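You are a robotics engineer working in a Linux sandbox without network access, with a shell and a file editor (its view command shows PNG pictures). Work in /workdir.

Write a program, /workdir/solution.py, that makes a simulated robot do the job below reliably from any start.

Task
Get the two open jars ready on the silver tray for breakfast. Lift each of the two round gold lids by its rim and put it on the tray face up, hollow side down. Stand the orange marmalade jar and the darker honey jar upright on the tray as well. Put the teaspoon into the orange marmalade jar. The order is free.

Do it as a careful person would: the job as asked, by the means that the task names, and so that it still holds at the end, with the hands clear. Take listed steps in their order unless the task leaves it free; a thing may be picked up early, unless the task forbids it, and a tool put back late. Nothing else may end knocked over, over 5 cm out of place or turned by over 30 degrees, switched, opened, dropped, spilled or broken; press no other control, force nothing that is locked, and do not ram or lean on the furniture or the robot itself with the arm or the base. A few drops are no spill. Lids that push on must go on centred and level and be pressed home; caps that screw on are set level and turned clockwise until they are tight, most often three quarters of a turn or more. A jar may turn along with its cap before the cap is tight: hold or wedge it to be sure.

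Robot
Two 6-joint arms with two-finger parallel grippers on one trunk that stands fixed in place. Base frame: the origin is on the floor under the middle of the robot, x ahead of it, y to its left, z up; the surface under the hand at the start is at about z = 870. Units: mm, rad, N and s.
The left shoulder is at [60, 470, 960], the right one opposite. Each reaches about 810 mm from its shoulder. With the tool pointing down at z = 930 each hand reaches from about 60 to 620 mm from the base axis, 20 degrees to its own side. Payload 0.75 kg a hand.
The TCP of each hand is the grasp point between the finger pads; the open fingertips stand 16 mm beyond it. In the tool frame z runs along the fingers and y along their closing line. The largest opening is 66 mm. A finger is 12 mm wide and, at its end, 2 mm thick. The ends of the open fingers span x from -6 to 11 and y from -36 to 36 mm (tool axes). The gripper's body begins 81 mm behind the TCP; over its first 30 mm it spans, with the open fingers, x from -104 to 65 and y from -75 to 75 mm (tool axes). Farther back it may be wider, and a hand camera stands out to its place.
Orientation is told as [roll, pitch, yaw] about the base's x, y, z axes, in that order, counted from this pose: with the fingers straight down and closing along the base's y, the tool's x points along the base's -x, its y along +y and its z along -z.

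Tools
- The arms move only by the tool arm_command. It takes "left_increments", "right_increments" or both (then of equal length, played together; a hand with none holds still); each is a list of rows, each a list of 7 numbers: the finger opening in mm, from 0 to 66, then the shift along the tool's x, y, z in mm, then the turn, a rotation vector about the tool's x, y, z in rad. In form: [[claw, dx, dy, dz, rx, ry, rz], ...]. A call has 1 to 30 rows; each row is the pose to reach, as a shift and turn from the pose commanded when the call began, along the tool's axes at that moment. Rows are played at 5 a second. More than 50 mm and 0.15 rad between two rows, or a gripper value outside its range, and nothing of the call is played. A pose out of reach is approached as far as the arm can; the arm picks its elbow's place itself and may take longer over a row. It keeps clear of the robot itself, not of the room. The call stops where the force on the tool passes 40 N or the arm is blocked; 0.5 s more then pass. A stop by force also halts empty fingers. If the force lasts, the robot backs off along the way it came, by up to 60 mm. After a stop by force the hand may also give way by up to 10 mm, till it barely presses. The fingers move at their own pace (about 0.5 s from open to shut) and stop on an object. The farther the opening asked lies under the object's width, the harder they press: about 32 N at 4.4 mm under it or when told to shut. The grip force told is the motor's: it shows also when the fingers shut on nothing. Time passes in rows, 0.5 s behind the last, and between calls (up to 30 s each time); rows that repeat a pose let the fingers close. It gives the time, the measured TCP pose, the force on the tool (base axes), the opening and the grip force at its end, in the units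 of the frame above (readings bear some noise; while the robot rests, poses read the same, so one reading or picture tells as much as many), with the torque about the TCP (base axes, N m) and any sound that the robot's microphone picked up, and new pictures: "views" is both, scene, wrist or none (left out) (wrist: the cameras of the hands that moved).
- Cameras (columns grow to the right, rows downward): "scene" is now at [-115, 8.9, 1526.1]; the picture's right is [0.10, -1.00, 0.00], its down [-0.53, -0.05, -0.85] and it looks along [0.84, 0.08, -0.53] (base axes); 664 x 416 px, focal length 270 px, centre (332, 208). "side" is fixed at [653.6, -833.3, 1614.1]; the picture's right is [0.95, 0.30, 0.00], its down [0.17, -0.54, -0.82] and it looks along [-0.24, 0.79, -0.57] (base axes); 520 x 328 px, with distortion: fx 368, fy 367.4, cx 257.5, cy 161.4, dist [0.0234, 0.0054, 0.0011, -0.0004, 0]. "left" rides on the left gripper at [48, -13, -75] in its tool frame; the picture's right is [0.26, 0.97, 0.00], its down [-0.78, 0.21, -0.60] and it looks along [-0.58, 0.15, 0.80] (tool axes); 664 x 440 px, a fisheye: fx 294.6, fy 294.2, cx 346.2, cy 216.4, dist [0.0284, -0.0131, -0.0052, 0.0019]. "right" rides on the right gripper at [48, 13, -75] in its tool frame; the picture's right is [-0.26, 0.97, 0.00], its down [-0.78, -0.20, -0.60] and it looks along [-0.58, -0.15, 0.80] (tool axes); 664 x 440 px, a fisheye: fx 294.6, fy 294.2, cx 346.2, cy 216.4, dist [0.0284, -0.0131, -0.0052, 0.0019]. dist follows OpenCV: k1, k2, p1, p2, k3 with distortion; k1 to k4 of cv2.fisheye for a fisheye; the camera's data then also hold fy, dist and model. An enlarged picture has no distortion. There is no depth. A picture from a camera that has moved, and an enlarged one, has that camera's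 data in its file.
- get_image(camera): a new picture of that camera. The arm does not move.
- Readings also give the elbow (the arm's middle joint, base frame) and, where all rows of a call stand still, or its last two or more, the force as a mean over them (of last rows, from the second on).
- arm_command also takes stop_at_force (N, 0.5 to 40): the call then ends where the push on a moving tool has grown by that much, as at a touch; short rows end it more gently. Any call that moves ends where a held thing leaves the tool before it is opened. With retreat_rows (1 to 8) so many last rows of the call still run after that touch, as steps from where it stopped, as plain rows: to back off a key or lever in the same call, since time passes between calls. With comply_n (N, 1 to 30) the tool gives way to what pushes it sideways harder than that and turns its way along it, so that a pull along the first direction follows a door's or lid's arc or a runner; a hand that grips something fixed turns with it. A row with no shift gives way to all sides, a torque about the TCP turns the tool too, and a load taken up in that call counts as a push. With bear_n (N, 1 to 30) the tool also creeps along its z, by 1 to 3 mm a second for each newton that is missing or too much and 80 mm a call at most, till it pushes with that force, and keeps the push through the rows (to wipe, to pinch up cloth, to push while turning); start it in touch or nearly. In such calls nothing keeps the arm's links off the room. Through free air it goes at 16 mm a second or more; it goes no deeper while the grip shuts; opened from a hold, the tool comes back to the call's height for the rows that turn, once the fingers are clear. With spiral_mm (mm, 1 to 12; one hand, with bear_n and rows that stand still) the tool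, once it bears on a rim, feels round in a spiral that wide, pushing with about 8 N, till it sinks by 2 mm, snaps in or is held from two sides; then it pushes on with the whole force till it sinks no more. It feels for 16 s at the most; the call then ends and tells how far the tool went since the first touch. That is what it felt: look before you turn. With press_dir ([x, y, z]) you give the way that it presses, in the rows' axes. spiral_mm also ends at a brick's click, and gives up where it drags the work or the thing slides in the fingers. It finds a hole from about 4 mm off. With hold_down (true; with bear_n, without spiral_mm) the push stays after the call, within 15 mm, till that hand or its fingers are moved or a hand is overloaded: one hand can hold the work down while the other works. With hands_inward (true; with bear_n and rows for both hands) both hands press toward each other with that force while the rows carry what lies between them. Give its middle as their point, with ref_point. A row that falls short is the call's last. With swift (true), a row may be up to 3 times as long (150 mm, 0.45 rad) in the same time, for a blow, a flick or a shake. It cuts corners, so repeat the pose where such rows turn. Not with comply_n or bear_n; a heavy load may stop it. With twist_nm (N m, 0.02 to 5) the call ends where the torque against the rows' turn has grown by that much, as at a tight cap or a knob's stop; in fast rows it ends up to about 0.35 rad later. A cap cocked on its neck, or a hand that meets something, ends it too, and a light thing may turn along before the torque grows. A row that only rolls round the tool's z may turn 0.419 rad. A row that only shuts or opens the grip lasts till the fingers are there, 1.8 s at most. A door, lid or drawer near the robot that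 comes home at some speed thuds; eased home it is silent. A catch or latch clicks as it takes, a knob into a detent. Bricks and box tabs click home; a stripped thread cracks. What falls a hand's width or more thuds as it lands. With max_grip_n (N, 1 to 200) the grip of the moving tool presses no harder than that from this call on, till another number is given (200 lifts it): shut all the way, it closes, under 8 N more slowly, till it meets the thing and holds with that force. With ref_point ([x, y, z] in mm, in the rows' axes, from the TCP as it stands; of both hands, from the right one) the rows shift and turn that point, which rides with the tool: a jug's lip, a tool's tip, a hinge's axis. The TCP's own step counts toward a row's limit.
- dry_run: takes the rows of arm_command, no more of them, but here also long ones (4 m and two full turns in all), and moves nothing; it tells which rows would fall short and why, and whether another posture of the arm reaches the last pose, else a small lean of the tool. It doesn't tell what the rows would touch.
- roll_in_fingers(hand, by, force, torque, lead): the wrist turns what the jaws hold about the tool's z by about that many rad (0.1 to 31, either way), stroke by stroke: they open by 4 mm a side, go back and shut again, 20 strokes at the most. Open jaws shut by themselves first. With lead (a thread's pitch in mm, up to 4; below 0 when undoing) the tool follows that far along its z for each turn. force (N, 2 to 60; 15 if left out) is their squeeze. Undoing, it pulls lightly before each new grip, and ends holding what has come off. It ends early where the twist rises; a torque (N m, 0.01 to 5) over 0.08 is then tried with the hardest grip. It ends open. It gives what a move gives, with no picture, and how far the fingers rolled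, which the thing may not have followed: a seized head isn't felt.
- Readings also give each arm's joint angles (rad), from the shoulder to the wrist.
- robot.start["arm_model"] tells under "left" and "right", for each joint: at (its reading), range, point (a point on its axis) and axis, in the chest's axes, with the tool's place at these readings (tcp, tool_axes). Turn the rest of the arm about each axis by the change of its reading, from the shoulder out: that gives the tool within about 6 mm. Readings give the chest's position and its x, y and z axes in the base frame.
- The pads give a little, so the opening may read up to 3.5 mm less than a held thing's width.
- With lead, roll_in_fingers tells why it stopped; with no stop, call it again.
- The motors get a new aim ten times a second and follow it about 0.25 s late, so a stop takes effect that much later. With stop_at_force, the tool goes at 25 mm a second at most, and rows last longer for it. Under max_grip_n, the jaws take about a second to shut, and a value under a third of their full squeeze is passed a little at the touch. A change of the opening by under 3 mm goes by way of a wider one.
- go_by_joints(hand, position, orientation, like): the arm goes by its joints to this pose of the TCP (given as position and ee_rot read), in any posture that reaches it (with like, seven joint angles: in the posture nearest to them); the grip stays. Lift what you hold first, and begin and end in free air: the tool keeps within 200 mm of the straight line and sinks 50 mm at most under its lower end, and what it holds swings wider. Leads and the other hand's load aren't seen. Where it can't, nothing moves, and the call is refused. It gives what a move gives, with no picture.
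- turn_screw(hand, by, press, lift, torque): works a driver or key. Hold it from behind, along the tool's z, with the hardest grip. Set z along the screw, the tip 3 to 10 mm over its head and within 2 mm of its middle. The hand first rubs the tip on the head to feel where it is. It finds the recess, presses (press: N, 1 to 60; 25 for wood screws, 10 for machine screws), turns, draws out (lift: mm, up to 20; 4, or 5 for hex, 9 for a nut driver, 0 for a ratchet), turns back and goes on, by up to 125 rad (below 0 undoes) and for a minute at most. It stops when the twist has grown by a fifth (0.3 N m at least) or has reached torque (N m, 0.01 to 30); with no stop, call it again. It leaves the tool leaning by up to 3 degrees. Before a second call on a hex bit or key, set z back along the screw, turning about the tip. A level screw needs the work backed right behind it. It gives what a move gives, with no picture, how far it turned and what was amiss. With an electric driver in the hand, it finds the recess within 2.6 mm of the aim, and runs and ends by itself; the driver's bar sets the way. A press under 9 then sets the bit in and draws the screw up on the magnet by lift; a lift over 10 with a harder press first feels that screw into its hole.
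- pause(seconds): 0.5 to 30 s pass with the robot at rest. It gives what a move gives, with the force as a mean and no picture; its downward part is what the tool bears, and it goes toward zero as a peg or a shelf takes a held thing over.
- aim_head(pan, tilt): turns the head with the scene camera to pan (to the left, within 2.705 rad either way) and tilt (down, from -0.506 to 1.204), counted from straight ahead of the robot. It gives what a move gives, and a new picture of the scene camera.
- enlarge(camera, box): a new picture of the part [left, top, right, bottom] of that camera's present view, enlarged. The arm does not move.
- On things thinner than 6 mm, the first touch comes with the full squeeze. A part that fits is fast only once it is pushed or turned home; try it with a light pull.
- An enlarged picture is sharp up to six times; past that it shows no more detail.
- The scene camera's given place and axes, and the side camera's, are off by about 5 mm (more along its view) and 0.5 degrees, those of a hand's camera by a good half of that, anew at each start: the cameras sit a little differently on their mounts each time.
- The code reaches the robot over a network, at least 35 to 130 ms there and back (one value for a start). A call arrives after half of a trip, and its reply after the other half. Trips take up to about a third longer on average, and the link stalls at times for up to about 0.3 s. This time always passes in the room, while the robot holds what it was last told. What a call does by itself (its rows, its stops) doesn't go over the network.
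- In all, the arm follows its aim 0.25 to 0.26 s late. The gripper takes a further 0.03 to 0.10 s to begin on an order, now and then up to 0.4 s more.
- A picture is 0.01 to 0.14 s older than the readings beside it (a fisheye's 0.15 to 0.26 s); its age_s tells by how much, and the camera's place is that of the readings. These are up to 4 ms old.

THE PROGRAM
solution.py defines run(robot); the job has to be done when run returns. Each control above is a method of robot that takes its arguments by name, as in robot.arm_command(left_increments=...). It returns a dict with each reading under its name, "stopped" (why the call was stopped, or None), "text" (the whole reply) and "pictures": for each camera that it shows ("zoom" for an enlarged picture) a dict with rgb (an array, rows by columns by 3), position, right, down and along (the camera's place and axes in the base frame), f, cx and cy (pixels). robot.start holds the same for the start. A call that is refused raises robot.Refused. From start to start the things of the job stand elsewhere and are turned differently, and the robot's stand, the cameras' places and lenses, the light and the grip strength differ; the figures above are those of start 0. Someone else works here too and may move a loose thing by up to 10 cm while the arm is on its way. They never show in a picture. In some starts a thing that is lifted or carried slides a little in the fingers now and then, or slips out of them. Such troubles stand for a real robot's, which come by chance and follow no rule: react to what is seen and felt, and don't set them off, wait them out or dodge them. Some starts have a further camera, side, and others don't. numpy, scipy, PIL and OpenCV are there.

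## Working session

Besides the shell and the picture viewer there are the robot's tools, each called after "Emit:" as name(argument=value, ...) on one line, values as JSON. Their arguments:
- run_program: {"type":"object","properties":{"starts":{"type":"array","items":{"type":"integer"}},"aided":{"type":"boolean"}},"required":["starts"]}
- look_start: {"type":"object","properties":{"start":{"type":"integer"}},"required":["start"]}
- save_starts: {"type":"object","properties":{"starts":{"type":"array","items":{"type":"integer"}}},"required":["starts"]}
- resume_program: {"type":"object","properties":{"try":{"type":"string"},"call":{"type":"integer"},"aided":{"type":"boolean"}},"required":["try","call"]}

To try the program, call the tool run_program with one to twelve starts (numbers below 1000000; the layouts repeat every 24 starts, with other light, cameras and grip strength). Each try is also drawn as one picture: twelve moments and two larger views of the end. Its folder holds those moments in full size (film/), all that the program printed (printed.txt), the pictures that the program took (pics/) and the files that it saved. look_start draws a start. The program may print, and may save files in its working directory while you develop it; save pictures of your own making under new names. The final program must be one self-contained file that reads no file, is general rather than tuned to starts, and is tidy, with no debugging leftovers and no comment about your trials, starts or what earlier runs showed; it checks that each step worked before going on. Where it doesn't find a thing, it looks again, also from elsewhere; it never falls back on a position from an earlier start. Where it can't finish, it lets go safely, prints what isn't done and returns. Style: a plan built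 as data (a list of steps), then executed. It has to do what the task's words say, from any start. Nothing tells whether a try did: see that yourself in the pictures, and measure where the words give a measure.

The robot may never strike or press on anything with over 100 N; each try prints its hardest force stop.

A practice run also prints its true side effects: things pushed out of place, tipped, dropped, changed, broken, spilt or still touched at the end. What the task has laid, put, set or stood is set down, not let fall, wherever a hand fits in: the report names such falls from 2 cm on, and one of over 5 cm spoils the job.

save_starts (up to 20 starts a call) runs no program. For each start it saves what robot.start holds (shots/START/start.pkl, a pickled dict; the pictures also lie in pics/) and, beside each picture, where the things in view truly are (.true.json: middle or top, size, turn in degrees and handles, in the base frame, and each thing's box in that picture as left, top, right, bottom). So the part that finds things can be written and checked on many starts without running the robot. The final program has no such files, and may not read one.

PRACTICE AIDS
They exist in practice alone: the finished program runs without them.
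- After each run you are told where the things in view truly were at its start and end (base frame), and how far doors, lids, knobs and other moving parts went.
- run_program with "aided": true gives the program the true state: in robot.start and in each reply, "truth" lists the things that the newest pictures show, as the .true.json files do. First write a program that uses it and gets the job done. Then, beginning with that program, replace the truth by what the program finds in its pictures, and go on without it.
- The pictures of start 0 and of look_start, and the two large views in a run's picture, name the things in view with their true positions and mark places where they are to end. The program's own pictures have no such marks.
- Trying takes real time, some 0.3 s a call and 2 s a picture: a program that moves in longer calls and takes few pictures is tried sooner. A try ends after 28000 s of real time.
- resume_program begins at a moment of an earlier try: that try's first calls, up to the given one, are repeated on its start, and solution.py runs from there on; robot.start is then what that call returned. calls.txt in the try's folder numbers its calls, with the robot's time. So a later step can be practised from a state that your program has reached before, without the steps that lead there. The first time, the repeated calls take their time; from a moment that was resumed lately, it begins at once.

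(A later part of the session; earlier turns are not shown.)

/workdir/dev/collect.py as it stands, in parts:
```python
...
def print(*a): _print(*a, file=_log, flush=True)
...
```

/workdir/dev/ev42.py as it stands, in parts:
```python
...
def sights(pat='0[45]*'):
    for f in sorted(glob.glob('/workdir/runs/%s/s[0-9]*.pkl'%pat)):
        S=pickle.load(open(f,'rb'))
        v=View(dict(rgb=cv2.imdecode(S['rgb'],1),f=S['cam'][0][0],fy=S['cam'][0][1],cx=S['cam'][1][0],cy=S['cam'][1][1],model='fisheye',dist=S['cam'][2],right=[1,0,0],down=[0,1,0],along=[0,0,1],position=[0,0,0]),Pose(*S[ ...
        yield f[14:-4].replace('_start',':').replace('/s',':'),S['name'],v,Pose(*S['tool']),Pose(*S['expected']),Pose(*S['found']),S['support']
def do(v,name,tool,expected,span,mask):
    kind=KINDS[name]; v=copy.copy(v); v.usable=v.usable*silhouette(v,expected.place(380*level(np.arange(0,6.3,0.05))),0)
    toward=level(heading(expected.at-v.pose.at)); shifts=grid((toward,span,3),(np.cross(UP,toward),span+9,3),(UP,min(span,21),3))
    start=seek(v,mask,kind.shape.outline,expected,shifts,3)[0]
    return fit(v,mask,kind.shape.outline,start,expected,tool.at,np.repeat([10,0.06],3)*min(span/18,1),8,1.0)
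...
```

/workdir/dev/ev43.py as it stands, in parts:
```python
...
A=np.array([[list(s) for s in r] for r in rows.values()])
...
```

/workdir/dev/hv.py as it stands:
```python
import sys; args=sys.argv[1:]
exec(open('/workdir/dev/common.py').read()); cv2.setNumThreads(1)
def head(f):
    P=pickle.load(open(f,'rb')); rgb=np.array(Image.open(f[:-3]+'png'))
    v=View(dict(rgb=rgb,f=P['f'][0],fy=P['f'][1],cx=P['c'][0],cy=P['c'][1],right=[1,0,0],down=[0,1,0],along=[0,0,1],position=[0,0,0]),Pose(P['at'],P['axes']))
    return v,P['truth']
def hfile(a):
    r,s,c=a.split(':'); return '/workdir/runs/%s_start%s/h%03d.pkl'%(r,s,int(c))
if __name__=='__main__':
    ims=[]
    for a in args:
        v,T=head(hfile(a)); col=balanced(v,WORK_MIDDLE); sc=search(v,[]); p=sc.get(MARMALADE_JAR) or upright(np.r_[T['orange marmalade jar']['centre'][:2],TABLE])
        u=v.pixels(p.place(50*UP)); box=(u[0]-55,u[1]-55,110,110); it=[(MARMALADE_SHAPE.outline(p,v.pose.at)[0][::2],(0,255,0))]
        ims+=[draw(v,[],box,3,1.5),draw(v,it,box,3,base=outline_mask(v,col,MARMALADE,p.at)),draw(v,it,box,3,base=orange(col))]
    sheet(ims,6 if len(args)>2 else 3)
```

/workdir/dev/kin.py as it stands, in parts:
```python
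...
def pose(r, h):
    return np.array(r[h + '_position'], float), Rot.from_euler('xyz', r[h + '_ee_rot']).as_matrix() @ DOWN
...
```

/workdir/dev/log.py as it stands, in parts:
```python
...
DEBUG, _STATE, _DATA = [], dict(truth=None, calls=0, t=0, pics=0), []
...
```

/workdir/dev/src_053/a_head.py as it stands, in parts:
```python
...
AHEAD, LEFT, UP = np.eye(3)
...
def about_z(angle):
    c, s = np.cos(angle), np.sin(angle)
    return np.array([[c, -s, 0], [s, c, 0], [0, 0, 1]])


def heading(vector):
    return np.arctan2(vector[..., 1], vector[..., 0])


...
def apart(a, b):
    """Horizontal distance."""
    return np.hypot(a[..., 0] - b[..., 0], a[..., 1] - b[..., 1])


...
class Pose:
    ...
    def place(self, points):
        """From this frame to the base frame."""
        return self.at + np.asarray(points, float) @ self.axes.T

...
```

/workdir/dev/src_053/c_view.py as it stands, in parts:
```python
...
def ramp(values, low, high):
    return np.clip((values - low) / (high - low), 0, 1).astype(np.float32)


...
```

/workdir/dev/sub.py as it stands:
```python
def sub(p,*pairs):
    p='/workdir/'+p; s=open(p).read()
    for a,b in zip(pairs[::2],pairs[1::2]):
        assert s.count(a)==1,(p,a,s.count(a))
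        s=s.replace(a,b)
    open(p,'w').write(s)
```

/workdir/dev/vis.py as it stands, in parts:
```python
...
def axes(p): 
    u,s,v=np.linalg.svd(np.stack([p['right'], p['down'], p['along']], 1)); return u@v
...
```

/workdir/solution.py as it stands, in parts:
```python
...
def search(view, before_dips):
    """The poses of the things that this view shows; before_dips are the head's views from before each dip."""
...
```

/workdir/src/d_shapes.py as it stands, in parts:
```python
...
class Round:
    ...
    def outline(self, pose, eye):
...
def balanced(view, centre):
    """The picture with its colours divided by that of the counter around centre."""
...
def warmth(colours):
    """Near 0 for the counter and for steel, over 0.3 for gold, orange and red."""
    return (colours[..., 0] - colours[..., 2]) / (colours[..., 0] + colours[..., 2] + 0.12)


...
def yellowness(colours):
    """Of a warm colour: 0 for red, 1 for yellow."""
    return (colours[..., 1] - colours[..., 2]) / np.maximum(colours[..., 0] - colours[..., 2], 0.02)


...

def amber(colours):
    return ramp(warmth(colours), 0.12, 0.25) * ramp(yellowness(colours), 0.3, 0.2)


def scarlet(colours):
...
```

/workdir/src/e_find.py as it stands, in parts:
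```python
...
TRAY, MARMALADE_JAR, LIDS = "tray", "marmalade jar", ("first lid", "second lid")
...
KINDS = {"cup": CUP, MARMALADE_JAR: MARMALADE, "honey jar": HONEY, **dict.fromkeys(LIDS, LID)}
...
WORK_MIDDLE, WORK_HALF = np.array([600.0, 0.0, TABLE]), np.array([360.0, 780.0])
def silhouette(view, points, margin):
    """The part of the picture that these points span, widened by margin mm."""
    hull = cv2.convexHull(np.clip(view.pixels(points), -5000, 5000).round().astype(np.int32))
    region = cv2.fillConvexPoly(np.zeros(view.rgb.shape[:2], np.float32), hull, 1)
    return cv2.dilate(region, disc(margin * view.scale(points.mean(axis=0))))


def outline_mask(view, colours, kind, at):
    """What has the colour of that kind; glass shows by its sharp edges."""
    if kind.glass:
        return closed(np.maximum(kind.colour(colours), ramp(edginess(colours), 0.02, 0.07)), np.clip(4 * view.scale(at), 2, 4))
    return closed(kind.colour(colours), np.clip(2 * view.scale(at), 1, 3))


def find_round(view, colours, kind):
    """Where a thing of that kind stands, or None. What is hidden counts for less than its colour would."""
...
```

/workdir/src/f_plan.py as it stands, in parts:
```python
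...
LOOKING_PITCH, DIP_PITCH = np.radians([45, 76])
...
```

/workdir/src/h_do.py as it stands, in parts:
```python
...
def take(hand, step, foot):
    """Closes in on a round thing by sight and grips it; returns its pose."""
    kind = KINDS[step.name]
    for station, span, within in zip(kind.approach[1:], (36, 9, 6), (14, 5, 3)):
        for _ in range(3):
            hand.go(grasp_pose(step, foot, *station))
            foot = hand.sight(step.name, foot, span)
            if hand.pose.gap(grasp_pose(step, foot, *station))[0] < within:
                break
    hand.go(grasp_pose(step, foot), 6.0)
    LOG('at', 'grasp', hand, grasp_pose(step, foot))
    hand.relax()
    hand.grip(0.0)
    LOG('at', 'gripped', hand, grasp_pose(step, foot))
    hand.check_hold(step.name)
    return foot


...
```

```bash
cd /workdir && python - <<'E'
exec(open('dev/sub.py').read())
sub('src/d_shapes.py','''def amber(colours):
    return ramp(warmth(colours), 0.12, 0.25) * ramp(yellowness(colours), 0.3, 0.2)''','''def amber(colours):
    """Honey looks red, but darker or paler than the cup."""
    unlike_cup = np.maximum(ramp(colours[..., 0], 0.8, 0.6), ramp(warmth(colours), 0.56, 0.5))
    return ramp(warmth(colours), 0.12, 0.25) * ramp(yellowness(colours), 0.3, 0.2) * unlike_cup''')
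E
python dev/ev43.py src | tail -22; cat > dev/ev50.py <<'E'
import sys; A=sys.argv[1:]; sys.argv=sys.argv[:1]; __name__='x'; exec(open('/workdir/dev/hv.py').read())
R=[]
for f in sorted(glob.glob('/workdir/runs/%s_start*/h*.pkl'%A[0]))[::int(A[1])]:
    v,T=head(f)
    if 'honey jar' not in T or T['honey jar']['tilt']>10: continue
    col=balanced(v,WORK_MIDDLE); out=[]
    for n in ('cup',MARMALADE_JAR,'honey jar'):
        DEBUG.clear(); p=find_round(v,col,KINDS[n])
        if p: v.usable=v.usable*(1-silhouette(v,KINDS[n].shape.outline(p,v.pose.at)[0],8))
    e=apart(p.at,np.array(T['honey jar']['centre'])) if p else 999
    R.append((DEBUG[0],e,f[14:],DEBUG[1:]))
R.sort(); print(len(R),np.percentile([r[0] for r in R],[10,50]))
for r in R[:14]+[r for r in R if r[1]>33]: print(r[0],round(r[1]),*r[2:])
E
python dev/ev50.py '05[234]' 3; cat dev/ev48.txt | cut -c1-150
```

```text
24 5 honey jar 85 [ 614. -211.] 0.46 /0.39/1.0
26 4 honey jar 77 [ 642. -405.] 0.48 /0.54/1.0
26 5 honey jar 115 [ 622. -372.] 0.47 /0.45/1.0
26 8 marmalade jar 95 [672. 151.] 0.48 /0.46/1.0
27 8 honey jar 113 [ 812. -649.] 0.62 /0.49/1.0
28 3 honey jar 479 [923. -74.] 0.35 /0.51/1.0
28 5 honey jar 121 [ 681. -573.] 0.71 /0.82/1.0
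33 3 honey jar 419 [835.  34.] 0.38 /0.40/1.0
33 8 marmalade jar 78 [506. 261.] 0.44 /0.60/0.9
35 5 honey jar 70 [ 683. -410.] 0.58 /0.84/1.0
35 8 marmalade jar 83 [615. 229.] 0.51 /0.71/1.0
36 5 honey jar 209 [ 816. -792.] 0.28 /0.36/1.0
47 5 honey jar 173 [ 653. -660.] 0.57 /0.50/1.0
47 6 first lid 87 [422.  76.] 0.81 /0.78/0.5
found per view [[20, 20, 20, 11, 19, 7, 1, 2, 15], [20, 19, 20, 0, 3, 14, 10, 18, 11], [20, 20, 20, 13, 14, 19, 11, 6, 20], [20, 19, 20, 0, 0, 8, 1, 1, 4]]
('mar', False) [63. 66. 67. 67. 67. 68. 68. 69. 69. 70. 70. 71. 71. 71.] 0.77
('hon', False) [49. 50. 51. 52. 54. 54. 55. 56. 56. 60. 60. 60. 61. 61.] 0.695
('mar', True) [34. 37. 43. 46. 48. 49. 50. 53. 55. 55. 56. 57. 59. 59.] 0.72
('hon', True) [25. 28. 31. 35. 36. 36. 36. 39. 39. 40. 41. 42. 42. 43.] 0.58
89 [0.5 0.6]
0.36 19 053_start123/h254.pkl ['/0.81/1.0']
0.36 20 053_start123/h345.pkl ['/0.80/1.0']
0.38 15 052_start99/h100.pkl ['/0.76/1.0']
0.42 19 054_start123/h220.pkl ['/0.79/1.0']
0.46 9 053_start132/h133.pkl ['/0.60/1.0']
0.47 8 054_start136/h042.pkl ['/0.62/1.0']
0.47 9 053_start132/h040.pkl ['/0.56/1.0']
0.48 8 054_start136/h369.pkl ['/0.62/1.0']
0.48 9 053_start122/h099.pkl ['/0.71/1.0']
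0.49 8 054_start136/h094.pkl ['/0.62/1.0']
0.49 9 053_start122/h174.pkl ['/0.70/0.8']
0.5 7 054_start141/h096.pkl ['/0.72/1.0']
0.5 8 054_start136/h311.pkl ['/0.63/1.0']
0.5 8 054_start136/h202.pkl ['/0.62/1.0']
0.5 34 053_start123/h141.pkl ['/0.81/1.0']
0.51 34 054_start123/h038.pkl ['/0.87/1.0']
0.52 33 054_start123/h121.pkl ['/0.87/1.0']
0.53 33 053_start123/h040.pkl ['/0.84/1.0']
0 22 -12 16s 5  fir 0.0+0.6 m61 | mar 0.0+0.8 m26 | hon 0.0+0.8 m31 | sec 0.0+3.6 m33 | dip 0.8 l p0 g-51
1 22 -12 11s 5  mar 0.1+1.2 m82 | sec 0.0+1.3 m33 | hon 0.0+0.9 m31 | fir 0.0+1.3 m33 | dip 3.1 l p0 g-51
2 22 -12 26s 6  sec 0.0+0.6 m61 | hon 0.0+0.9 m41 | fir 0.0+0.7 m-109 | fir 0.0+1.4 m61 | mar 6.2+3.1 m25 | dip 3.5 r p8 g-51
3 22 -12 38s 6  fir 0.7+0.5 m37 | sec 0.5+0.5 m47 | hon 7.5+0.5 m27 | mar 0.1+0.6 m-129 | mar 6.8+0.7 m40 | dip 0.0 r p0 g-51
4 22 -12 14s 5  fir 0.0+3.0 m33 | hon 0.0+0.9 m31 | sec 0.0+1.3 m33 | mar 0.0+1.3 m26 | dip 4.6 l p0 g-51
5 22 -12 16s 5  fir 0.0+2.6 m33 | hon 0.0+0.8 m31 | sec 0.0+1.3 m33 | mar 0.0+1.3 m26 | dip 1.4 r p0 g-51
6 22 -12 23s 6  mar 0.0+0.8 m26 | sec 3.0+0.7 m61 | hon 0.0+0.7 m31 | fir 0.0+2.0 m-150 | fir 0.0+1.5 m33 | dip 8.0 l p-8 g-51
7 22 -12 21s 5  fir 0.0+2.1 m33 | sec 0.0+0.6 m61 | mar 7.7+0.7 m30 | hon 10.1+0.7 m27 | dip 4.2 l p0 g-51
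8 22 -12 21s 5  sec 7.1+0.9 m61 | hon 0.0+1.7 m26 | fir 0.3+0.8 m47 | mar 7.6+0.5 m25 | dip 1.4 l p0 g-51
9 22 -12 14s 5  fir 0.0+0.6 m61 | sec 0.0+0.6 m61 | hon 0.0+2.3 m27 | mar 0.0+3.2 m26 | dip 2.2 l p0 g-51
10 22 -12 15s 5  mar 0.0+0.6 m40 | sec 0.0+4.2 m33 | fir 1.2+1.2 m33 | hon 0.0+4.5 m26 | dip 0.4 l p0 g-51
11 22 -12 23s 5  hon 0.1+0.9 m41 | sec 0.0+0.6 m61 | mar 0.0+1.1 m30 | fir 0.0+4.2 m33 | dip 6.4 l p0 g-51
12 22 -12 27s 5  fir 0.0+0.6 m47 | mar 8.7+0.5 m39 | sec 0.0+0.9 m61 | hon 7.4+0.7 m27 | dip 0.4 r p0 g-51
13 22 -12 18s 6  hon 0.0+0.6 m26 | fir 0.0+0.7 m61 | mar 0.0+0.9 m40 | sec 0.0+0.6 m-138 | sec 0.0+1.7 m33 | dip 1.2 l p0 g-51
14 22 -12 11s 5  sec 0.0+2.8 m33 | fir 0.0+1.0 m61 | mar 0.0+0.8 m25 | hon 0.0+0.9 m31 | dip 0.0 l p0 g-51
15 22 -12 21s 6  sec 5.0+0.5 m37 | fir 0.3+0.7 m61 | mar 0.0+0.6 m40 | hon 0.0+1.1 m-132 | hon 0.0+2.1 m55 | dip 0.0 l p0 g-51
16 22 -12 20s 6  hon 9.1+0.7 m26 | fir 0.1+0.6 m61 | sec 0.0+0.6 m-138 | sec 0.0+7.5 m33 | mar 0.0+1.1 m40 | dip 3.2 l p0 g-51
17 22 -12 17s 6  mar 0.0+0.9 m30 | sec 0.1+0.7 m61 | hon 0.0+0.5 m31 | fir 0.0+0.4 m-142 | fir 1.2+1.9 m33 | dip 1.7 r p0 g-51
18 22 -12 14s 6  hon 0.0+0.6 m31 | mar 0.0+0.6 m40 | sec 0.0+0.5 m-126 | sec 0.0+1.5 m33 | fir 0.0+1.3 m33 | dip 0.4 l p0 g-51
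19 22 -12 14s 5  fir 0.0+1.5 m37 | sec 0.0+5.3 m33 | mar 0.0+0.6 m26 | hon 0.0+11.9 m27 | dip 1.7 l p0 g-51
20 22 -12 15s 5  fir 0.0+0.7 m61 | sec 0.0+4.0 m33 | hon 0.0+5.3 m27 | mar 0.0+0.7 m40 | dip 1.4 l p0 g-51
21 22 -12 11s 5  hon 1.3+2.3 m27 | sec 0.0+3.3 m33 | fir 0.0+2.0 m61 | mar 0.0+1.0 m30 | dip 8.7 l p-8 g-38
22 22 -12 21s 5  sec 0.0+3.3 m33 | fir 0.0+0.6 m61 | hon 0.0+1.1 m31 | mar 0.0+1.0 m26 | dip 1.2 l p0 g-51
23 22 -12 31s 6  sec 0.0+0.7 m61 | hon 0.0+1.0 m41 | fir 0.0+0.5 m-96 | fir 4.4+0.9 m61 | mar 7.6+3.0 m26 | dip 5.0 l p0 g-51
0 22 12 16s 6  hon 0.0+0.9 m31 | fir 0.0+0.8 m61 | mar 0.1+1.2 m40 | sec 0.0+0.7 m-126 | sec 0.0+1.5 m33 | dip 0.7 l p0 g-51
1 22 12 10s 5  mar 0.0+1.0 m82 | sec 0.0+1.3 m33 | hon 0.0+1.1 m31 | fir 0.0+0.6 m61 | dip 2.2 l p0 g-51
2 22 12 24s 6  sec 0.0+0.6 m61 | fir 0.0+8.7 m33 | hon 0.0+1.0 m41 | mar 1.1+5.7 m-106 | mar 0.0+1.0 m26 | dip 4.7 r p8 g-51
3 22 12 31s 6  fir 1.0+0.5 m37 | sec 0.3+0.5 m47 | hon 7.4+0.5 m27 | mar 0.0+1.9 m-105 | mar 0.0+2.7 m11 | dip 0.4 r p0 g-51
4 22 12 11s 5  fir 0.0+1.6 m33 | sec 0.0+0.6 m61 | mar 0.0+1.1 m26 | hon 0.0+2.5 m27 | dip 2.3 l p0 g-51
5 22 12 15s 5  fir 0.0+0.9 m61 | sec 0.0+0.6 m61 | hon 0.0+2.1 m27 | mar 0.0+3.7 m26 | dip 1.4 r p0 g-51
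6 22 12 17s 6  hon 0.0+0.7 m30 | mar 0.0+0.8 m26 | fir 0.0+1.1 m-150 | fir 0.0+1.4 m33 | sec 2.9+3.2 m33 | dip 3.5 l p0 g-51
```

```bash
cd /workdir && cat > dev/ev51.py <<'E'
import sys; sys.argv=sys.argv[:1]; __name__='x'; exec(open('/workdir/dev/ev42.py').read())
# first close looks with a strongly leaning tool: how much does the span matter?
prev=None; R=[]
for tag,name,v,tool,expected,found,sup in sights('05[0-9]*'):
    pitch=np.degrees(np.arccos(-tool.axes[2,2])); close=apart(tool.at,expected.at)<50 and tool.at[2]<1020 and abs(tool.axes[2,0])>.3 and tool.axes[2,0]<0
    first=close and not prev; prev=close
    if not first or pitch<51: continue
    col=balanced(v,expected.at); kind=KINDS[name]; mask=outline_mask(v,col,kind,expected.at); out=[]
    for span in (6,12):
        a=do(v,name,tool,expected,span,mask); out.append((a.support,(a.pose.place(97*UP)-expected.place(97*UP))@about_z(heading(tool.axes[:,2]))))
    R.append((pitch,tag,name[:3],out))
for pitch,tag,n,out in sorted(R,key=lambda r:round(r[0]/10-.5)):
    if pitch>60 or np.linalg.norm(out[0][1]-out[1][1])>2: print('%.0f'%pitch,tag,n,*['%.2f %s'%(s,d.round().astype(int)) for s,d in out])
E
python dev/ev51.py
```

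```text
69 050:100:069 mar 0.89 [-2  6  0] 0.89 [-2  6  0]
66 050:102:044 mar 0.94 [ 1 -2  0] 0.94 [ 1 -2  0]
65 050:103:107 hon 0.84 [ 3 -3 -1] 0.89 [ 3 -3 -1]
67 050:94:051 hon 0.80 [ 1 -4 -2] 0.81 [ 1 -4 -2]
64 050:96:085 mar 0.89 [ 4 -4 -1] 0.94 [ 4 -4 -1]
63 050:98:111 mar 0.89 [ 4  0 -2] 0.89 [ 5  0 -2]
64 050:98:195 hon 0.55 [5 2 2] 0.59 [6 2 6]
64 050:98:343 hon 0.39 [4 3 2] 0.60 [6 2 6]
67 050:99:109 mar 0.89 [ 0 -1  0] 0.89 [ 0 -1  0]
68 051:100:076 mar 0.89 [-2  6  0] 0.93 [-2  6  0]
67 051:107:072 mar 0.93 [0 2 0] 0.95 [0 2 0]
66 051:108:016 mar 0.93 [ 0 -5  1] 0.93 [ 0 -6  1]
69 051:109:014 hon 0.62 [-1  2 -1] 0.62 [ 0  2 -1]
64 051:96:084 mar 0.83 [ 4 -4 -1] 0.92 [ 4 -4 -1]
63 051:98:115 mar 0.95 [ 4  2 -2] 0.95 [ 5  2 -2]
65 052:117:105 mar 0.83 [ 2  3 -1] 0.84 [3 3 0]
64 052:120:081 mar 0.88 [ 3 -4 -1] 0.90 [ 3 -4 -1]
66 052:99:107 mar 0.92 [1 0 0] 0.94 [1 0 0]
68 053:123:150 hon 0.82 [ 2 14  0] 0.85 [ 2 15  0]
68 053:123:191 hon 0.80 [ 1 14  0] 0.82 [ 2 14  0]
67 053:123:323 mar 0.89 [ 1 -2  1] 0.87 [ 1 -2  1]
67 053:127:105 hon 0.64 [ 3 -4 -2] 0.65 [ 3 -4 -2]
67 053:131:103 mar 0.89 [0 2 0] 0.89 [0 2 0]
66 053:132:107 mar 0.93 [ 0 -6  0] 0.96 [ 0 -6  0]
67 054:123:197 mar 0.89 [ 1 -2  1] 0.91 [ 0 -2  1]
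66 054:136:122 mar 0.82 [  2 -10  -1] 0.86 [  2 -10  -1]
69 054:138:024 hon 0.70 [ -2 -10   0] 0.71 [-2 -9  0]
69 054:143:016 mar 0.98 [-3  5  0] 1.00 [-3  5  0]
76 050:101:103 mar 0.58 [  2 -10  -1] 0.61 [  2 -10   0]
77 050:103:047 mar 0.71 [-1 -8  0] 0.71 [-2 -8  0]
79 050:95:075 mar 0.64 [-3  6  1] 0.66 [-4  5  1]
78 050:96:119 hon 0.62 [ 3 -5  0] 0.74 [ 4 -6 -1]
74 050:98:178 hon 0.52 [ 3  1 10] 0.70 [ 8  0 12]
74 050:98:212 hon 0.52 [ 3  1 10] 0.67 [ 6  1 11]
74 050:98:229 hon 0.54 [ 3  2 11] 0.59 [ 6  1 11]
73 050:98:302 hon 0.57 [ 3  2 10] 0.60 [ 5  1 11]
78 051:106:100 hon 0.78 [1 0 1] 0.82 [1 0 0]
76 051:110:109 hon 0.68 [  0 -13   0] 0.67 [  1 -13   0]
78 051:112:053 hon 0.81 [ 0 -9  0] 0.82 [ 1 -9 -1]
76 051:113:101 mar 0.64 [  0 -13  -1] 0.66 [ -1 -13  -2]
78 051:96:115 hon 0.59 [ 2 -5  0] 0.75 [ 4 -6 -1]
76 052:101:102 mar 0.53 [  2 -11  -1] 0.55 [  2 -11  -1]
78 052:114:109 hon 0.75 [ -3 -13   2] 0.79 [ -3 -13   1]
79 052:115:080 hon 0.81 [-2  0  1] 0.82 [-2  0  1]
76 052:116:074 hon 0.61 [ 2  6 -1] 0.65 [ 3  6 -1]
78 052:117:043 hon 0.62 [0 3 0] 0.72 [ 0  3 -1]
77 052:118:080 hon 0.82 [ 2 -4  0] 0.82 [ 2 -4 -1]
79 052:119:108 mar 0.53 [-4  5  1] 0.53 [-5  5  1]
77 052:120:112 hon 0.70 [ 2 -6  0] 0.73 [ 2 -6 -1]
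79 052:95:105 mar 0.61 [-3  6  1] 0.67 [-4  6  1]
78 053:119:107 mar 0.39 [-1  2  2] 0.49 [-5  5  1]
79 053:119:124 mar 0.48 [-1  4  1] 0.61 [-5  5  1]
74 053:122:108 mar 0.53 [-5 -3 -3] 0.55 [-6 -3 -3]
73 053:122:127 mar 0.55 [-4 -3 -3] 0.55 [-4 -3 -3]
78 053:123:080 hon 0.45 [-3 15  0] 0.66 [ 2 17  0]
79 053:124:076 mar 0.41 [-2  5  2] 0.38 [-7  5  1]
76 053:125:102 mar 0.57 [  0 -11  -1] 0.59 [  1 -11  -1]
78 053:127:043 mar 0.54 [ 0 -7  1] 0.73 [-1 -8  0]
77 053:130:101 hon 0.71 [0 0 0] 0.71 [0 0 0]
77 053:131:123 mar 0.52 [-3  1 -1] 0.51 [-4  1 -1]
78 054:123:079 hon 0.35 [ 1 14  3] 0.67 [ 3 17  1]
78 054:123:130 hon 0.48 [-2 14  0] 0.63 [ 3 15  0]
78 054:133:016 hon 0.76 [0 2 0] 0.75 [1 2 0]
77 054:134:109 hon 0.67 [  2 -11   0] 0.74 [  2 -12  -1]
77 054:136:022 hon 0.73 [ 1 -9  0] 0.76 [ 1 -9  0]
77 054:137:102 mar 0.50 [  3 -13   0] 0.53 [  3 -13  -1]
79 054:139:080 hon 0.78 [-2  1  1] 0.80 [-3  2  1]
76 054:140:073 hon 0.65 [ 3  6 -1] 0.63 [ 3  6 -1]
78 054:141:044 hon 0.69 [0 3 0] 0.77 [ 0  3 -1]
78 054:142:116 hon 0.79 [ 3 -4  1] 0.85 [ 3 -4  0]
```

```bash
cd /workdir && python - <<'E'
exec(open('dev/sub.py').read())
sub('src/h_do.py','''    kind = KINDS[step.name]
    for station, span, within in zip(kind.approach[1:], (36, 9, 6), (14, 5, 3)):
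''','''    spans = 36, 9, 12 if step.pitch > LOOKING_PITCH else 6
    for station, span, within in zip(KINDS[step.name].approach[1:], spans, (14, 5, 3)):
''')
E
sh dev/build.sh; sleep 560; wc -l dev/ev48.txt; grep MISS dev/ev48.txt | cut -c1-200
```

```text
71 dev/ev48.txt
```

```bash
cd /workdir; pgrep -fa ev48; wc -l dev/ev48.txt; grep -c MISS dev/ev48.txt; grep -E 'MISS|Error|Traceback' dev/ev48.txt | cut -c1-200; grep -n 'spans' src/h_do.py solution.py; python - <<'E'
import re
for l in open('/workdir/dev/ev48.txt'):
    m=re.search(r'dip ([\d.]+|inf)',l); c=[float(a)+float(b) for a,b in re.findall(r'(\d+\.\d)\+(\d+\.\d)',l)]
    if not m or float(m[1])>9 or max(c)>15: print(l[:190].rstrip())
E
```

```text
96 dev/ev48.txt
0
src/h_do.py:5:    spans = 36, 9, 12 if step.pitch > LOOKING_PITCH else 6
src/h_do.py:6:    for station, span, within in zip(KINDS[step.name].approach[1:], spans, (14, 5, 3)):
solution.py:476:def grid(*spans):
solution.py:478:    lines = [np.outer(np.arange(-np.floor(half / step), np.floor(half / step) + 1) * step, way) for way, half, step in spans]
solution.py:1288:    spans = 36, 9, 12 if step.pitch > LOOKING_PITCH else 6
solution.py:1289:    for station, span, within in zip(KINDS[step.name].approach[1:], spans, (14, 5, 3)):
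23 22 12 22s 5  sec 0.0+0.7 m61 | hon 0.0+0.9 m27 | fir 0.8+8.1 m33 | mar 6.2+5.6 m12 | dip 10.3 l p0 g-51
```

Emit:
run_program(starts=[136,143,144,145,146,147,148,149,150,151,152,153], aided=true)

```text
start 136: the program ran to its end; ended at 404 s after 207 calls; force stops 0; side effects: none; picture: runs/055_start136/film.png
truly, at the start (base frame, mm): lid middle [520.0, 405.0, 877.0], turned -180.0 degrees; baking tray middle [610.0, 145.0, 879.0], turned -90.0 degrees; lid middle [520.0, -115.0, 877.0], turned -180.0 degrees; honey jar middle [719.0, -130.0, 918.0], turned -118.0 degrees; orange marmalade jar middle [727.0, 416.0, 921.0], turned 5.0 degrees; teaspoon middle [397.0, 328.0, 877.0], turned -106.0 degrees
truly, at the end (base frame, mm): lid middle [586.0, 138.0, 881.0], turned 154.0 degrees; baking tray middle [610.0, 145.0, 879.0], turned -90.0 degrees; lid middle [556.0, 260.0, 881.0], turned -129.0 degrees; honey jar middle [542.0, 31.0, 922.0], turned -99.0 degrees; orange marmalade jar middle [670.0, 193.0, 925.0], turned -12.0 degrees; teaspoon middle [681.0, 190.0, 945.0], turned 163.0 degrees; hob power key middle [449.0, -825.0, 874.0], slid to -0.0 (shut 0.0, open 2.0); hob minus key middle [449.0, -865.0, 874.0], slid to -0.0 (shut 0.0, open 2.0); hob plus key middle [449.0, -905.0, 874.0], slid to -0.0 (shut 0.0, open 2.0)
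truly, parts that move: hob power key slides from 0 (shut) to 2 (open) mm: -0 at the start, -0 to -0 on the way, -0 at the end; hob minus key slides from 0 (shut) to 2 (open) mm: -0 at the start, -0 to -0 on the way, -0 at the end; hob plus key slides from 0 (shut) to 2 (open) mm: -0 at the start, -0 to -0 on the way, -0 at the end; island upper wide drawer slides from 0 (shut) to 430 (open) mm: 0 at the start, 0 to 0 on the way, 0 at the end
Lids and jars are on the tray, the teaspoon is in the marmalade.

start 143: the program ran to its end; ended at 478 s after 257 calls; force stops 0; side effects: none; picture: runs/055_start143/film.png
truly, at the start (base frame, mm): lid middle [470.0, 149.0, 877.0], turned -180.0 degrees; baking tray middle [586.0, -125.0, 879.0], turned 3.0 degrees; lid middle [470.0, -371.0, 877.0], turned -180.0 degrees; honey jar middle [667.0, -487.0, 918.0], turned -66.0 degrees; orange marmalade jar middle [706.0, 170.0, 921.0], turned 79.0 degrees; teaspoon middle [338.0, 113.0, 877.0], turned -152.0 degrees
truly, at the end (base frame, mm): lid middle [544.0, -61.0, 881.0], turned 150.0 degrees; baking tray middle [586.0, -125.0, 879.0], turned 3.0 degrees; lid middle [503.0, -152.0, 881.0], turned -158.0 degrees; honey jar middle [614.0, -157.0, 922.0], turned -33.0 degrees; orange marmalade jar middle [460.0, -73.0, 925.0], turned 51.0 degrees; teaspoon middle [466.0, -75.0, 943.0], turned 164.0 degrees; hob power key middle [399.0, -875.0, 874.0], slid to -0.0 (shut 0.0, open 2.0); hob minus key middle [399.0, -915.0, 874.0], slid to -0.0 (shut 0.0, open 2.0)
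truly, parts that move: hob power key slides from 0 (shut) to 2 (open) mm: -0 at the start, -0 to -0 on the way, -0 at the end; hob minus key slides from 0 (shut) to 2 (open) mm: -0 at the start, -0 to -0 on the way, -0 at the end; island upper wide drawer slides from 0 (shut) to 430 (open) mm: 0 at the start, 0 to 0 on the way, 0 at the end
Not done: second lid (not found)

start 144: the program ran to its end; ended at 311 s after 174 calls; force stops 0; side effects: none; picture: runs/055_start144/film.png
truly, at the start (base frame, mm): lid middle [470.0, 356.0, 877.0], turned -180.0 degrees; baking tray middle [560.0, 96.0, 879.0], turned -90.0 degrees; lid middle [470.0, -164.0, 877.0], turned -180.0 degrees; honey jar middle [660.0, -283.0, 918.0], turned -17.0 degrees; orange marmalade jar middle [702.0, 359.0, 921.0], turned 30.0 degrees; teaspoon middle [361.0, 286.0, 877.0], turned -111.0 degrees; hob power key middle [399.0, -775.0, 874.0], slid to -0.0 (shut 0.0, open 2.0)
truly, at the end (base frame, mm): lid middle [532.0, 175.0, 881.0], turned 167.0 degrees; baking tray middle [560.0, 96.0, 879.0], turned -90.0 degrees; lid middle [502.0, -12.0, 881.0], turned -171.0 degrees; honey jar middle [601.0, -14.0, 922.0], turned 1.0 degrees; orange marmalade jar middle [607.0, 105.0, 925.0], turned 11.0 degrees; teaspoon middle [615.0, 111.0, 946.0], turned -134.0 degrees; hob power key middle [399.0, -775.0, 874.0], slid to -0.0 (shut 0.0, open 2.0); hob minus key middle [399.0, -815.0, 874.0], slid to -0.0 (shut 0.0, open 2.0); hob plus key middle [399.0, -855.0, 874.0], slid to -0.0 (shut 0.0, open 2.0); hob one zone key middle [399.0, -915.0, 874.0], slid to -0.0 (shut 0.0, open 2.0)
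truly, parts that move: hob power key slides from 0 (shut) to 2 (open) mm: -0 at the start, -0 to -0 on the way, -0 at the end; hob minus key slides from 0 (shut) to 2 (open) mm: -0 at the start, -0 to -0 on the way, -0 at the end; hob plus key slides from 0 (shut) to 2 (open) mm: -0 at the start, -0 to -0 on the way, -0 at the end; hob one zone key slides from 0 (shut) to 2 (open) mm: -0 at the start, -0 to -0 on the way, -0 at the end; island upper wide drawer slides from 0 (shut) to 430 (open) mm: 0 at the start, 0 to 0 on the way, 0 at the end
Lids and jars are on the tray, the teaspoon is in the marmalade.

start 145: the program ran to its end; ended at 316 s after 178 calls; force stops 0; side effects: none; picture: runs/055_start145/film.png
truly, at the start (base frame, mm): lid middle [470.0, 274.0, 877.0], turned -180.0 degrees; baking tray middle [560.0, 14.0, 879.0], turned -90.0 degrees; lid middle [470.0, -246.0, 877.0], turned -180.0 degrees; honey jar middle [619.0, -357.0, 918.0], turned 115.0 degrees; orange marmalade jar middle [709.0, 302.0, 921.0], turned -144.0 degrees; teaspoon middle [325.0, 20.0, 877.0], turned -54.0 degrees; hob power key middle [399.0, -775.0, 874.0], slid to -0.0 (shut 0.0, open 2.0)
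truly, at the end (base frame, mm): lid middle [529.0, 93.0, 881.0], turned 167.0 degrees; baking tray middle [560.0, 14.0, 879.0], turned -90.0 degrees; lid middle [506.0, -97.0, 881.0], turned -168.0 degrees; honey jar middle [622.0, -97.0, 922.0], turned 138.0 degrees; orange marmalade jar middle [543.0, 3.0, 925.0], turned -177.0 degrees; teaspoon middle [546.0, -7.0, 945.0], turned 86.0 degrees; hob power key middle [399.0, -775.0, 874.0], slid to -0.0 (shut 0.0, open 2.0); hob minus key middle [399.0, -815.0, 874.0], slid to -0.0 (shut 0.0, open 2.0); hob plus key middle [399.0, -855.0, 874.0], slid to -0.0 (shut 0.0, open 2.0); hob one zone key middle [399.0, -915.0, 874.0], slid to -0.0 (shut 0.0, open 2.0)
truly, parts that move: hob power key slides from 0 (shut) to 2 (open) mm: -0 at the start, -0 to -0 on the way, -0 at the end; hob minus key slides from 0 (shut) to 2 (open) mm: -0 at the start, -0 to -0 on the way, -0 at the end; hob plus key slides from 0 (shut) to 2 (open) mm: -0 at the start, -0 to -0 on the way, -0 at the end; hob one zone key slides from 0 (shut) to 2 (open) mm: -0 at the start, -0 to -0 on the way, -0 at the end; island upper wide drawer slides from 0 (shut) to 430 (open) mm: 0 at the start, 0 to 0 on the way, 0 at the end
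Lids and jars are on the tray, the teaspoon is in the marmalade.

start 146: the program ran to its end; ended at 406 s after 183 calls; force stops 0; side effects: none; picture: runs/055_start146/film.png
truly, at the start (base frame, mm): lid middle [470.0, 164.0, 877.0], turned -180.0 degrees; baking tray middle [596.0, -141.0, 879.0], turned -3.0 degrees; lid middle [470.0, -356.0, 877.0], turned -180.0 degrees; honey jar middle [666.0, -478.0, 918.0], turned -40.0 degrees; orange marmalade jar middle [724.0, 230.0, 921.0], turned -118.0 degrees; teaspoon middle [316.0, 86.0, 877.0], turned 72.0 degrees
truly, at the end (base frame, mm): lid middle [480.0, -82.0, 881.0], turned 165.0 degrees; baking tray middle [596.0, -141.0, 879.0], turned -3.0 degrees; lid middle [509.0, -163.0, 881.0], turned -161.0 degrees; honey jar middle [639.0, -181.0, 922.0], turned -18.0 degrees; orange marmalade jar middle [551.0, -80.0, 925.0], turned -147.0 degrees; teaspoon middle [316.0, 86.0, 877.0], turned 72.0 degrees; hob power key middle [399.0, -925.0, 874.0], slid to -0.0 (shut 0.0, open 2.0)
truly, parts that move: hob power key slides from 0 (shut) to 2 (open) mm: -0 at the start, -0 to -0 on the way, -0 at the end; island upper wide drawer slides from 0 (shut) to 430 (open) mm: 0 at the start, 0 to 0 on the way, 0 at the end
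Not done: teaspoon

start 147: the program ran to its end; ended at 535 s after 296 calls; force stops 0; side effects: none; picture: runs/055_start147/film.png
truly, at the start (base frame, mm): lid middle [470.0, -39.0, 877.0], turned 180.0 degrees; baking tray middle [560.0, -299.0, 879.0], turned -90.0 degrees; lid middle [470.0, -559.0, 877.0], turned 180.0 degrees; honey jar middle [740.0, -561.0, 918.0], turned -34.0 degrees; orange marmalade jar middle [627.0, 76.0, 921.0], turned 118.0 degrees; teaspoon middle [310.0, -279.0, 877.0], turned 61.0 degrees
truly, at the end (base frame, mm): lid middle [535.0, -189.0, 881.0], turned 166.0 degrees; baking tray middle [560.0, -299.0, 879.0], turned -90.0 degrees; lid middle [517.0, -389.0, 881.0], turned -158.0 degrees; honey jar middle [626.0, -434.0, 922.0], turned -23.0 degrees; orange marmalade jar middle [610.0, -272.0, 925.0], turned 90.0 degrees; teaspoon middle [618.0, -277.0, 945.0], turned 152.0 degrees
truly, parts that move: island upper wide drawer slides from 0 (shut) to 430 (open) mm: 0 at the start, 0 to 0 on the way, 0 at the end
Lids and jars are on the tray, the teaspoon is in the marmalade.

start 148: the program ran to its end; ended at 308 s after 168 calls; force stops 0; side effects: none; picture: runs/055_start148/film.png
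truly, at the start (base frame, mm): lid middle [470.0, 200.0, 877.0], turned 180.0 degrees; baking tray middle [560.0, -60.0, 879.0], turned -90.0 degrees; lid middle [470.0, -320.0, 877.0], turned 180.0 degrees; honey jar middle [639.0, -460.0, 918.0], turned 69.0 degrees; orange marmalade jar middle [579.0, 256.0, 921.0], turned -62.0 degrees; teaspoon middle [340.0, 93.0, 877.0], turned -159.0 degrees
truly, at the end (base frame, mm): lid middle [531.0, 22.0, 881.0], turned 170.0 degrees; baking tray middle [560.0, -60.0, 879.0], turned -90.0 degrees; lid middle [503.0, -177.0, 881.0], turned -167.0 degrees; honey jar middle [606.0, -179.0, 922.0], turned 98.0 degrees; orange marmalade jar middle [501.0, -62.0, 925.0], turned -90.0 degrees; teaspoon middle [507.0, -68.0, 944.0], turned 150.0 degrees; hob power key middle [399.0, -925.0, 874.0], slid to -0.0 (shut 0.0, open 2.0)
truly, parts that move: hob power key slides from 0 (shut) to 2 (open) mm: -0 at the start, -0 to -0 on the way, -0 at the end; island upper wide drawer slides from 0 (shut) to 430 (open) mm: 0 at the start, 0 to 0 on the way, 0 at the end
Lids and jars are on the tray, the teaspoon is in the marmalade.

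start 149: the program ran to its end; ended at 334 s after 183 calls; force stops 0; side effects: none; picture: runs/055_start149/film.png
truly, at the start (base frame, mm): lid middle [470.0, 205.0, 877.0], turned 180.0 degrees; baking tray middle [560.0, -55.0, 879.0], turned -90.0 degrees; lid middle [470.0, -315.0, 877.0], turned 180.0 degrees; honey jar middle [584.0, -445.0, 918.0], turned 123.0 degrees; orange marmalade jar middle [624.0, 350.0, 921.0], turned -155.0 degrees; teaspoon middle [327.0, -49.0, 877.0], turned 44.0 degrees
truly, at the end (base frame, mm): lid middle [502.0, 55.0, 881.0], turned 169.0 degrees; baking tray middle [560.0, -55.0, 879.0], turned -90.0 degrees; lid middle [508.0, -173.0, 881.0], turned -167.0 degrees; honey jar middle [609.0, -177.0, 922.0], turned 144.0 degrees; orange marmalade jar middle [549.0, -15.0, 925.0], turned 179.0 degrees; teaspoon middle [452.0, -42.0, 879.0], turned -82.0 degrees; hob power key middle [399.0, -875.0, 874.0], slid to -0.0 (shut 0.0, open 2.0)
truly, parts that move: hob power key slides from 0 (shut) to 2 (open) mm: -0 at the start, -0 to -0 on the way, -0 at the end; hob minus key slides from 0 (shut) to 2 (open) mm: -0 at the start, -0 to -0 on the way, -0 at the end; island upper wide drawer slides from 0 (shut) to 430 (open) mm: 0 at the start, 0 to 0 on the way, 0 at the end
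Not done: teaspoon

start 150: the program ran to its end; ended at 358 s after 196 calls; force stops 0; side effects: none; picture: runs/055_start150/film.png
truly, at the start (base frame, mm): lid middle [470.0, 142.0, 877.0], turned -180.0 degrees; baking tray middle [584.0, -129.0, 879.0], turned 91.0 degrees; lid middle [470.0, -378.0, 877.0], turned -180.0 degrees; honey jar middle [557.0, -466.0, 918.0], turned 18.0 degrees; orange marmalade jar middle [615.0, 244.0, 921.0], turned 155.0 degrees; teaspoon middle [340.0, 38.0, 877.0], turned 170.0 degrees
truly, at the end (base frame, mm): lid middle [532.0, -244.0, 881.0], turned 131.0 degrees; baking tray middle [584.0, -129.0, 879.0], turned 91.0 degrees; lid middle [556.0, -163.0, 881.0], turned -160.0 degrees; honey jar middle [629.0, -248.0, 922.0], turned 39.0 degrees; orange marmalade jar middle [533.0, -16.0, 925.0], turned 131.0 degrees; teaspoon middle [541.0, -20.0, 944.0], turned 156.0 degrees
truly, parts that move: island upper wide drawer slides from 0 (shut) to 430 (open) mm: 0 at the start, 0 to 0 on the way, 0 at the end
Lids and jars are on the tray, the teaspoon is in the marmalade.

start 151: the program ran to its end; ended at 354 s after 182 calls; force stops 0; side effects: none; picture: runs/055_start151/film.png
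truly, at the start (base frame, mm): lid middle [470.0, 212.0, 877.0], turned -180.0 degrees; baking tray middle [560.0, -48.0, 879.0], turned -90.0 degrees; lid middle [470.0, -308.0, 877.0], turned -180.0 degrees; honey jar middle [746.0, -283.0, 918.0], turned -2.0 degrees; orange marmalade jar middle [734.0, 234.0, 921.0], turned -39.0 degrees; teaspoon middle [318.0, 116.0, 877.0], turned 47.0 degrees
truly, at the end (base frame, mm): lid middle [503.0, 76.0, 881.0], turned 170.0 degrees; baking tray middle [560.0, -48.0, 879.0], turned -90.0 degrees; lid middle [529.0, -130.0, 881.0], turned -166.0 degrees; honey jar middle [618.0, -88.0, 922.0], turned 18.0 degrees; orange marmalade jar middle [557.0, 23.0, 925.0], turned -61.0 degrees; teaspoon middle [564.0, 19.0, 943.0], turned 110.0 degrees; hob power key middle [399.0, -875.0, 874.0], slid to -0.0 (shut 0.0, open 2.0); hob minus key middle [399.0, -915.0, 874.0], slid to -0.0 (shut 0.0, open 2.0)
truly, parts that move: hob power key slides from 0 (shut) to 2 (open) mm: -0 at the start, -0 to -0 on the way, -0 at the end; hob minus key slides from 0 (shut) to 2 (open) mm: -0 at the start, -0 to -0 on the way, -0 at the end; island upper wide drawer slides from 0 (shut) to 430 (open) mm: 0 at the start, 0 to 0 on the way, 0 at the end
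Lids and jars are on the tray, the teaspoon is in the marmalade.

start 152: the program ran to its end; ended at 390 s after 204 calls; force stops 0; side effects: none; picture: runs/055_start152/film.png
truly, at the start (base frame, mm): lid middle [470.0, 453.0, 877.0], turned -180.0 degrees; baking tray middle [560.0, 193.0, 879.0], turned -90.0 degrees; lid middle [470.0, -67.0, 877.0], turned -180.0 degrees; honey jar middle [562.0, -149.0, 918.0], turned 68.0 degrees; orange marmalade jar middle [734.0, 457.0, 921.0], turned 32.0 degrees; teaspoon middle [366.0, 151.0, 877.0], turned -89.0 degrees
truly, at the end (base frame, mm): lid middle [527.0, 271.0, 881.0], turned 160.0 degrees; baking tray middle [560.0, 193.0, 879.0], turned -90.0 degrees; lid middle [529.0, 77.0, 881.0], turned -168.0 degrees; honey jar middle [620.0, 300.0, 922.0], turned 135.0 degrees; orange marmalade jar middle [615.0, 75.0, 925.0], turned 0.0 degrees; teaspoon middle [621.0, 69.0, 944.0], turned 176.0 degrees; hob power key middle [399.0, -825.0, 874.0], slid to -0.0 (shut 0.0, open 2.0); hob minus key middle [399.0, -865.0, 874.0], slid to -0.0 (shut 0.0, open 2.0); hob plus key middle [399.0, -905.0, 874.0], slid to -0.0 (shut 0.0, open 2.0)
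truly, parts that move: hob power key slides from 0 (shut) to 2 (open) mm: -0 at the start, -0 to -0 on the way, -0 at the end; hob minus key slides from 0 (shut) to 2 (open) mm: -0 at the start, -0 to -0 on the way, -0 at the end; hob plus key slides from 0 (shut) to 2 (open) mm: -0 at the start, -0 to -0 on the way, -0 at the end; island upper wide drawer slides from 0 (shut) to 430 (open) mm: 0 at the start, 0 to 0 on the way, 0 at the end
Lids and jars are on the tray, the teaspoon is in the marmalade.

start 153: the program ran to its end; ended at 306 s after 164 calls; force stops 0; side effects: none; picture: runs/055_start153/film.png
truly, at the start (base frame, mm): lid middle [470.0, 240.0, 877.0], turned 180.0 degrees; baking tray middle [560.0, -20.0, 879.0], turned -90.0 degrees; lid middle [470.0, -280.0, 877.0], turned 180.0 degrees; honey jar middle [637.0, -335.0, 918.0], turned -61.0 degrees; orange marmalade jar middle [560.0, 316.0, 921.0], turned 70.0 degrees; teaspoon middle [359.0, 206.0, 877.0], turned -91.0 degrees
truly, at the end (base frame, mm): lid middle [503.0, 62.0, 881.0], turned 164.0 degrees; baking tray middle [560.0, -20.0, 879.0], turned -90.0 degrees; lid middle [533.0, -55.0, 881.0], turned -164.0 degrees; honey jar middle [592.0, -138.0, 922.0], turned -43.0 degrees; orange marmalade jar middle [601.0, 91.0, 925.0], turned 53.0 degrees; teaspoon middle [610.0, 89.0, 945.0], turned -171.0 degrees
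truly, parts that move: island upper wide drawer slides from 0 (shut) to 430 (open) mm: 0 at the start, 0 to 0 on the way, 0 at the end
Lids and jars are on the tray, the teaspoon is in the marmalade.
```

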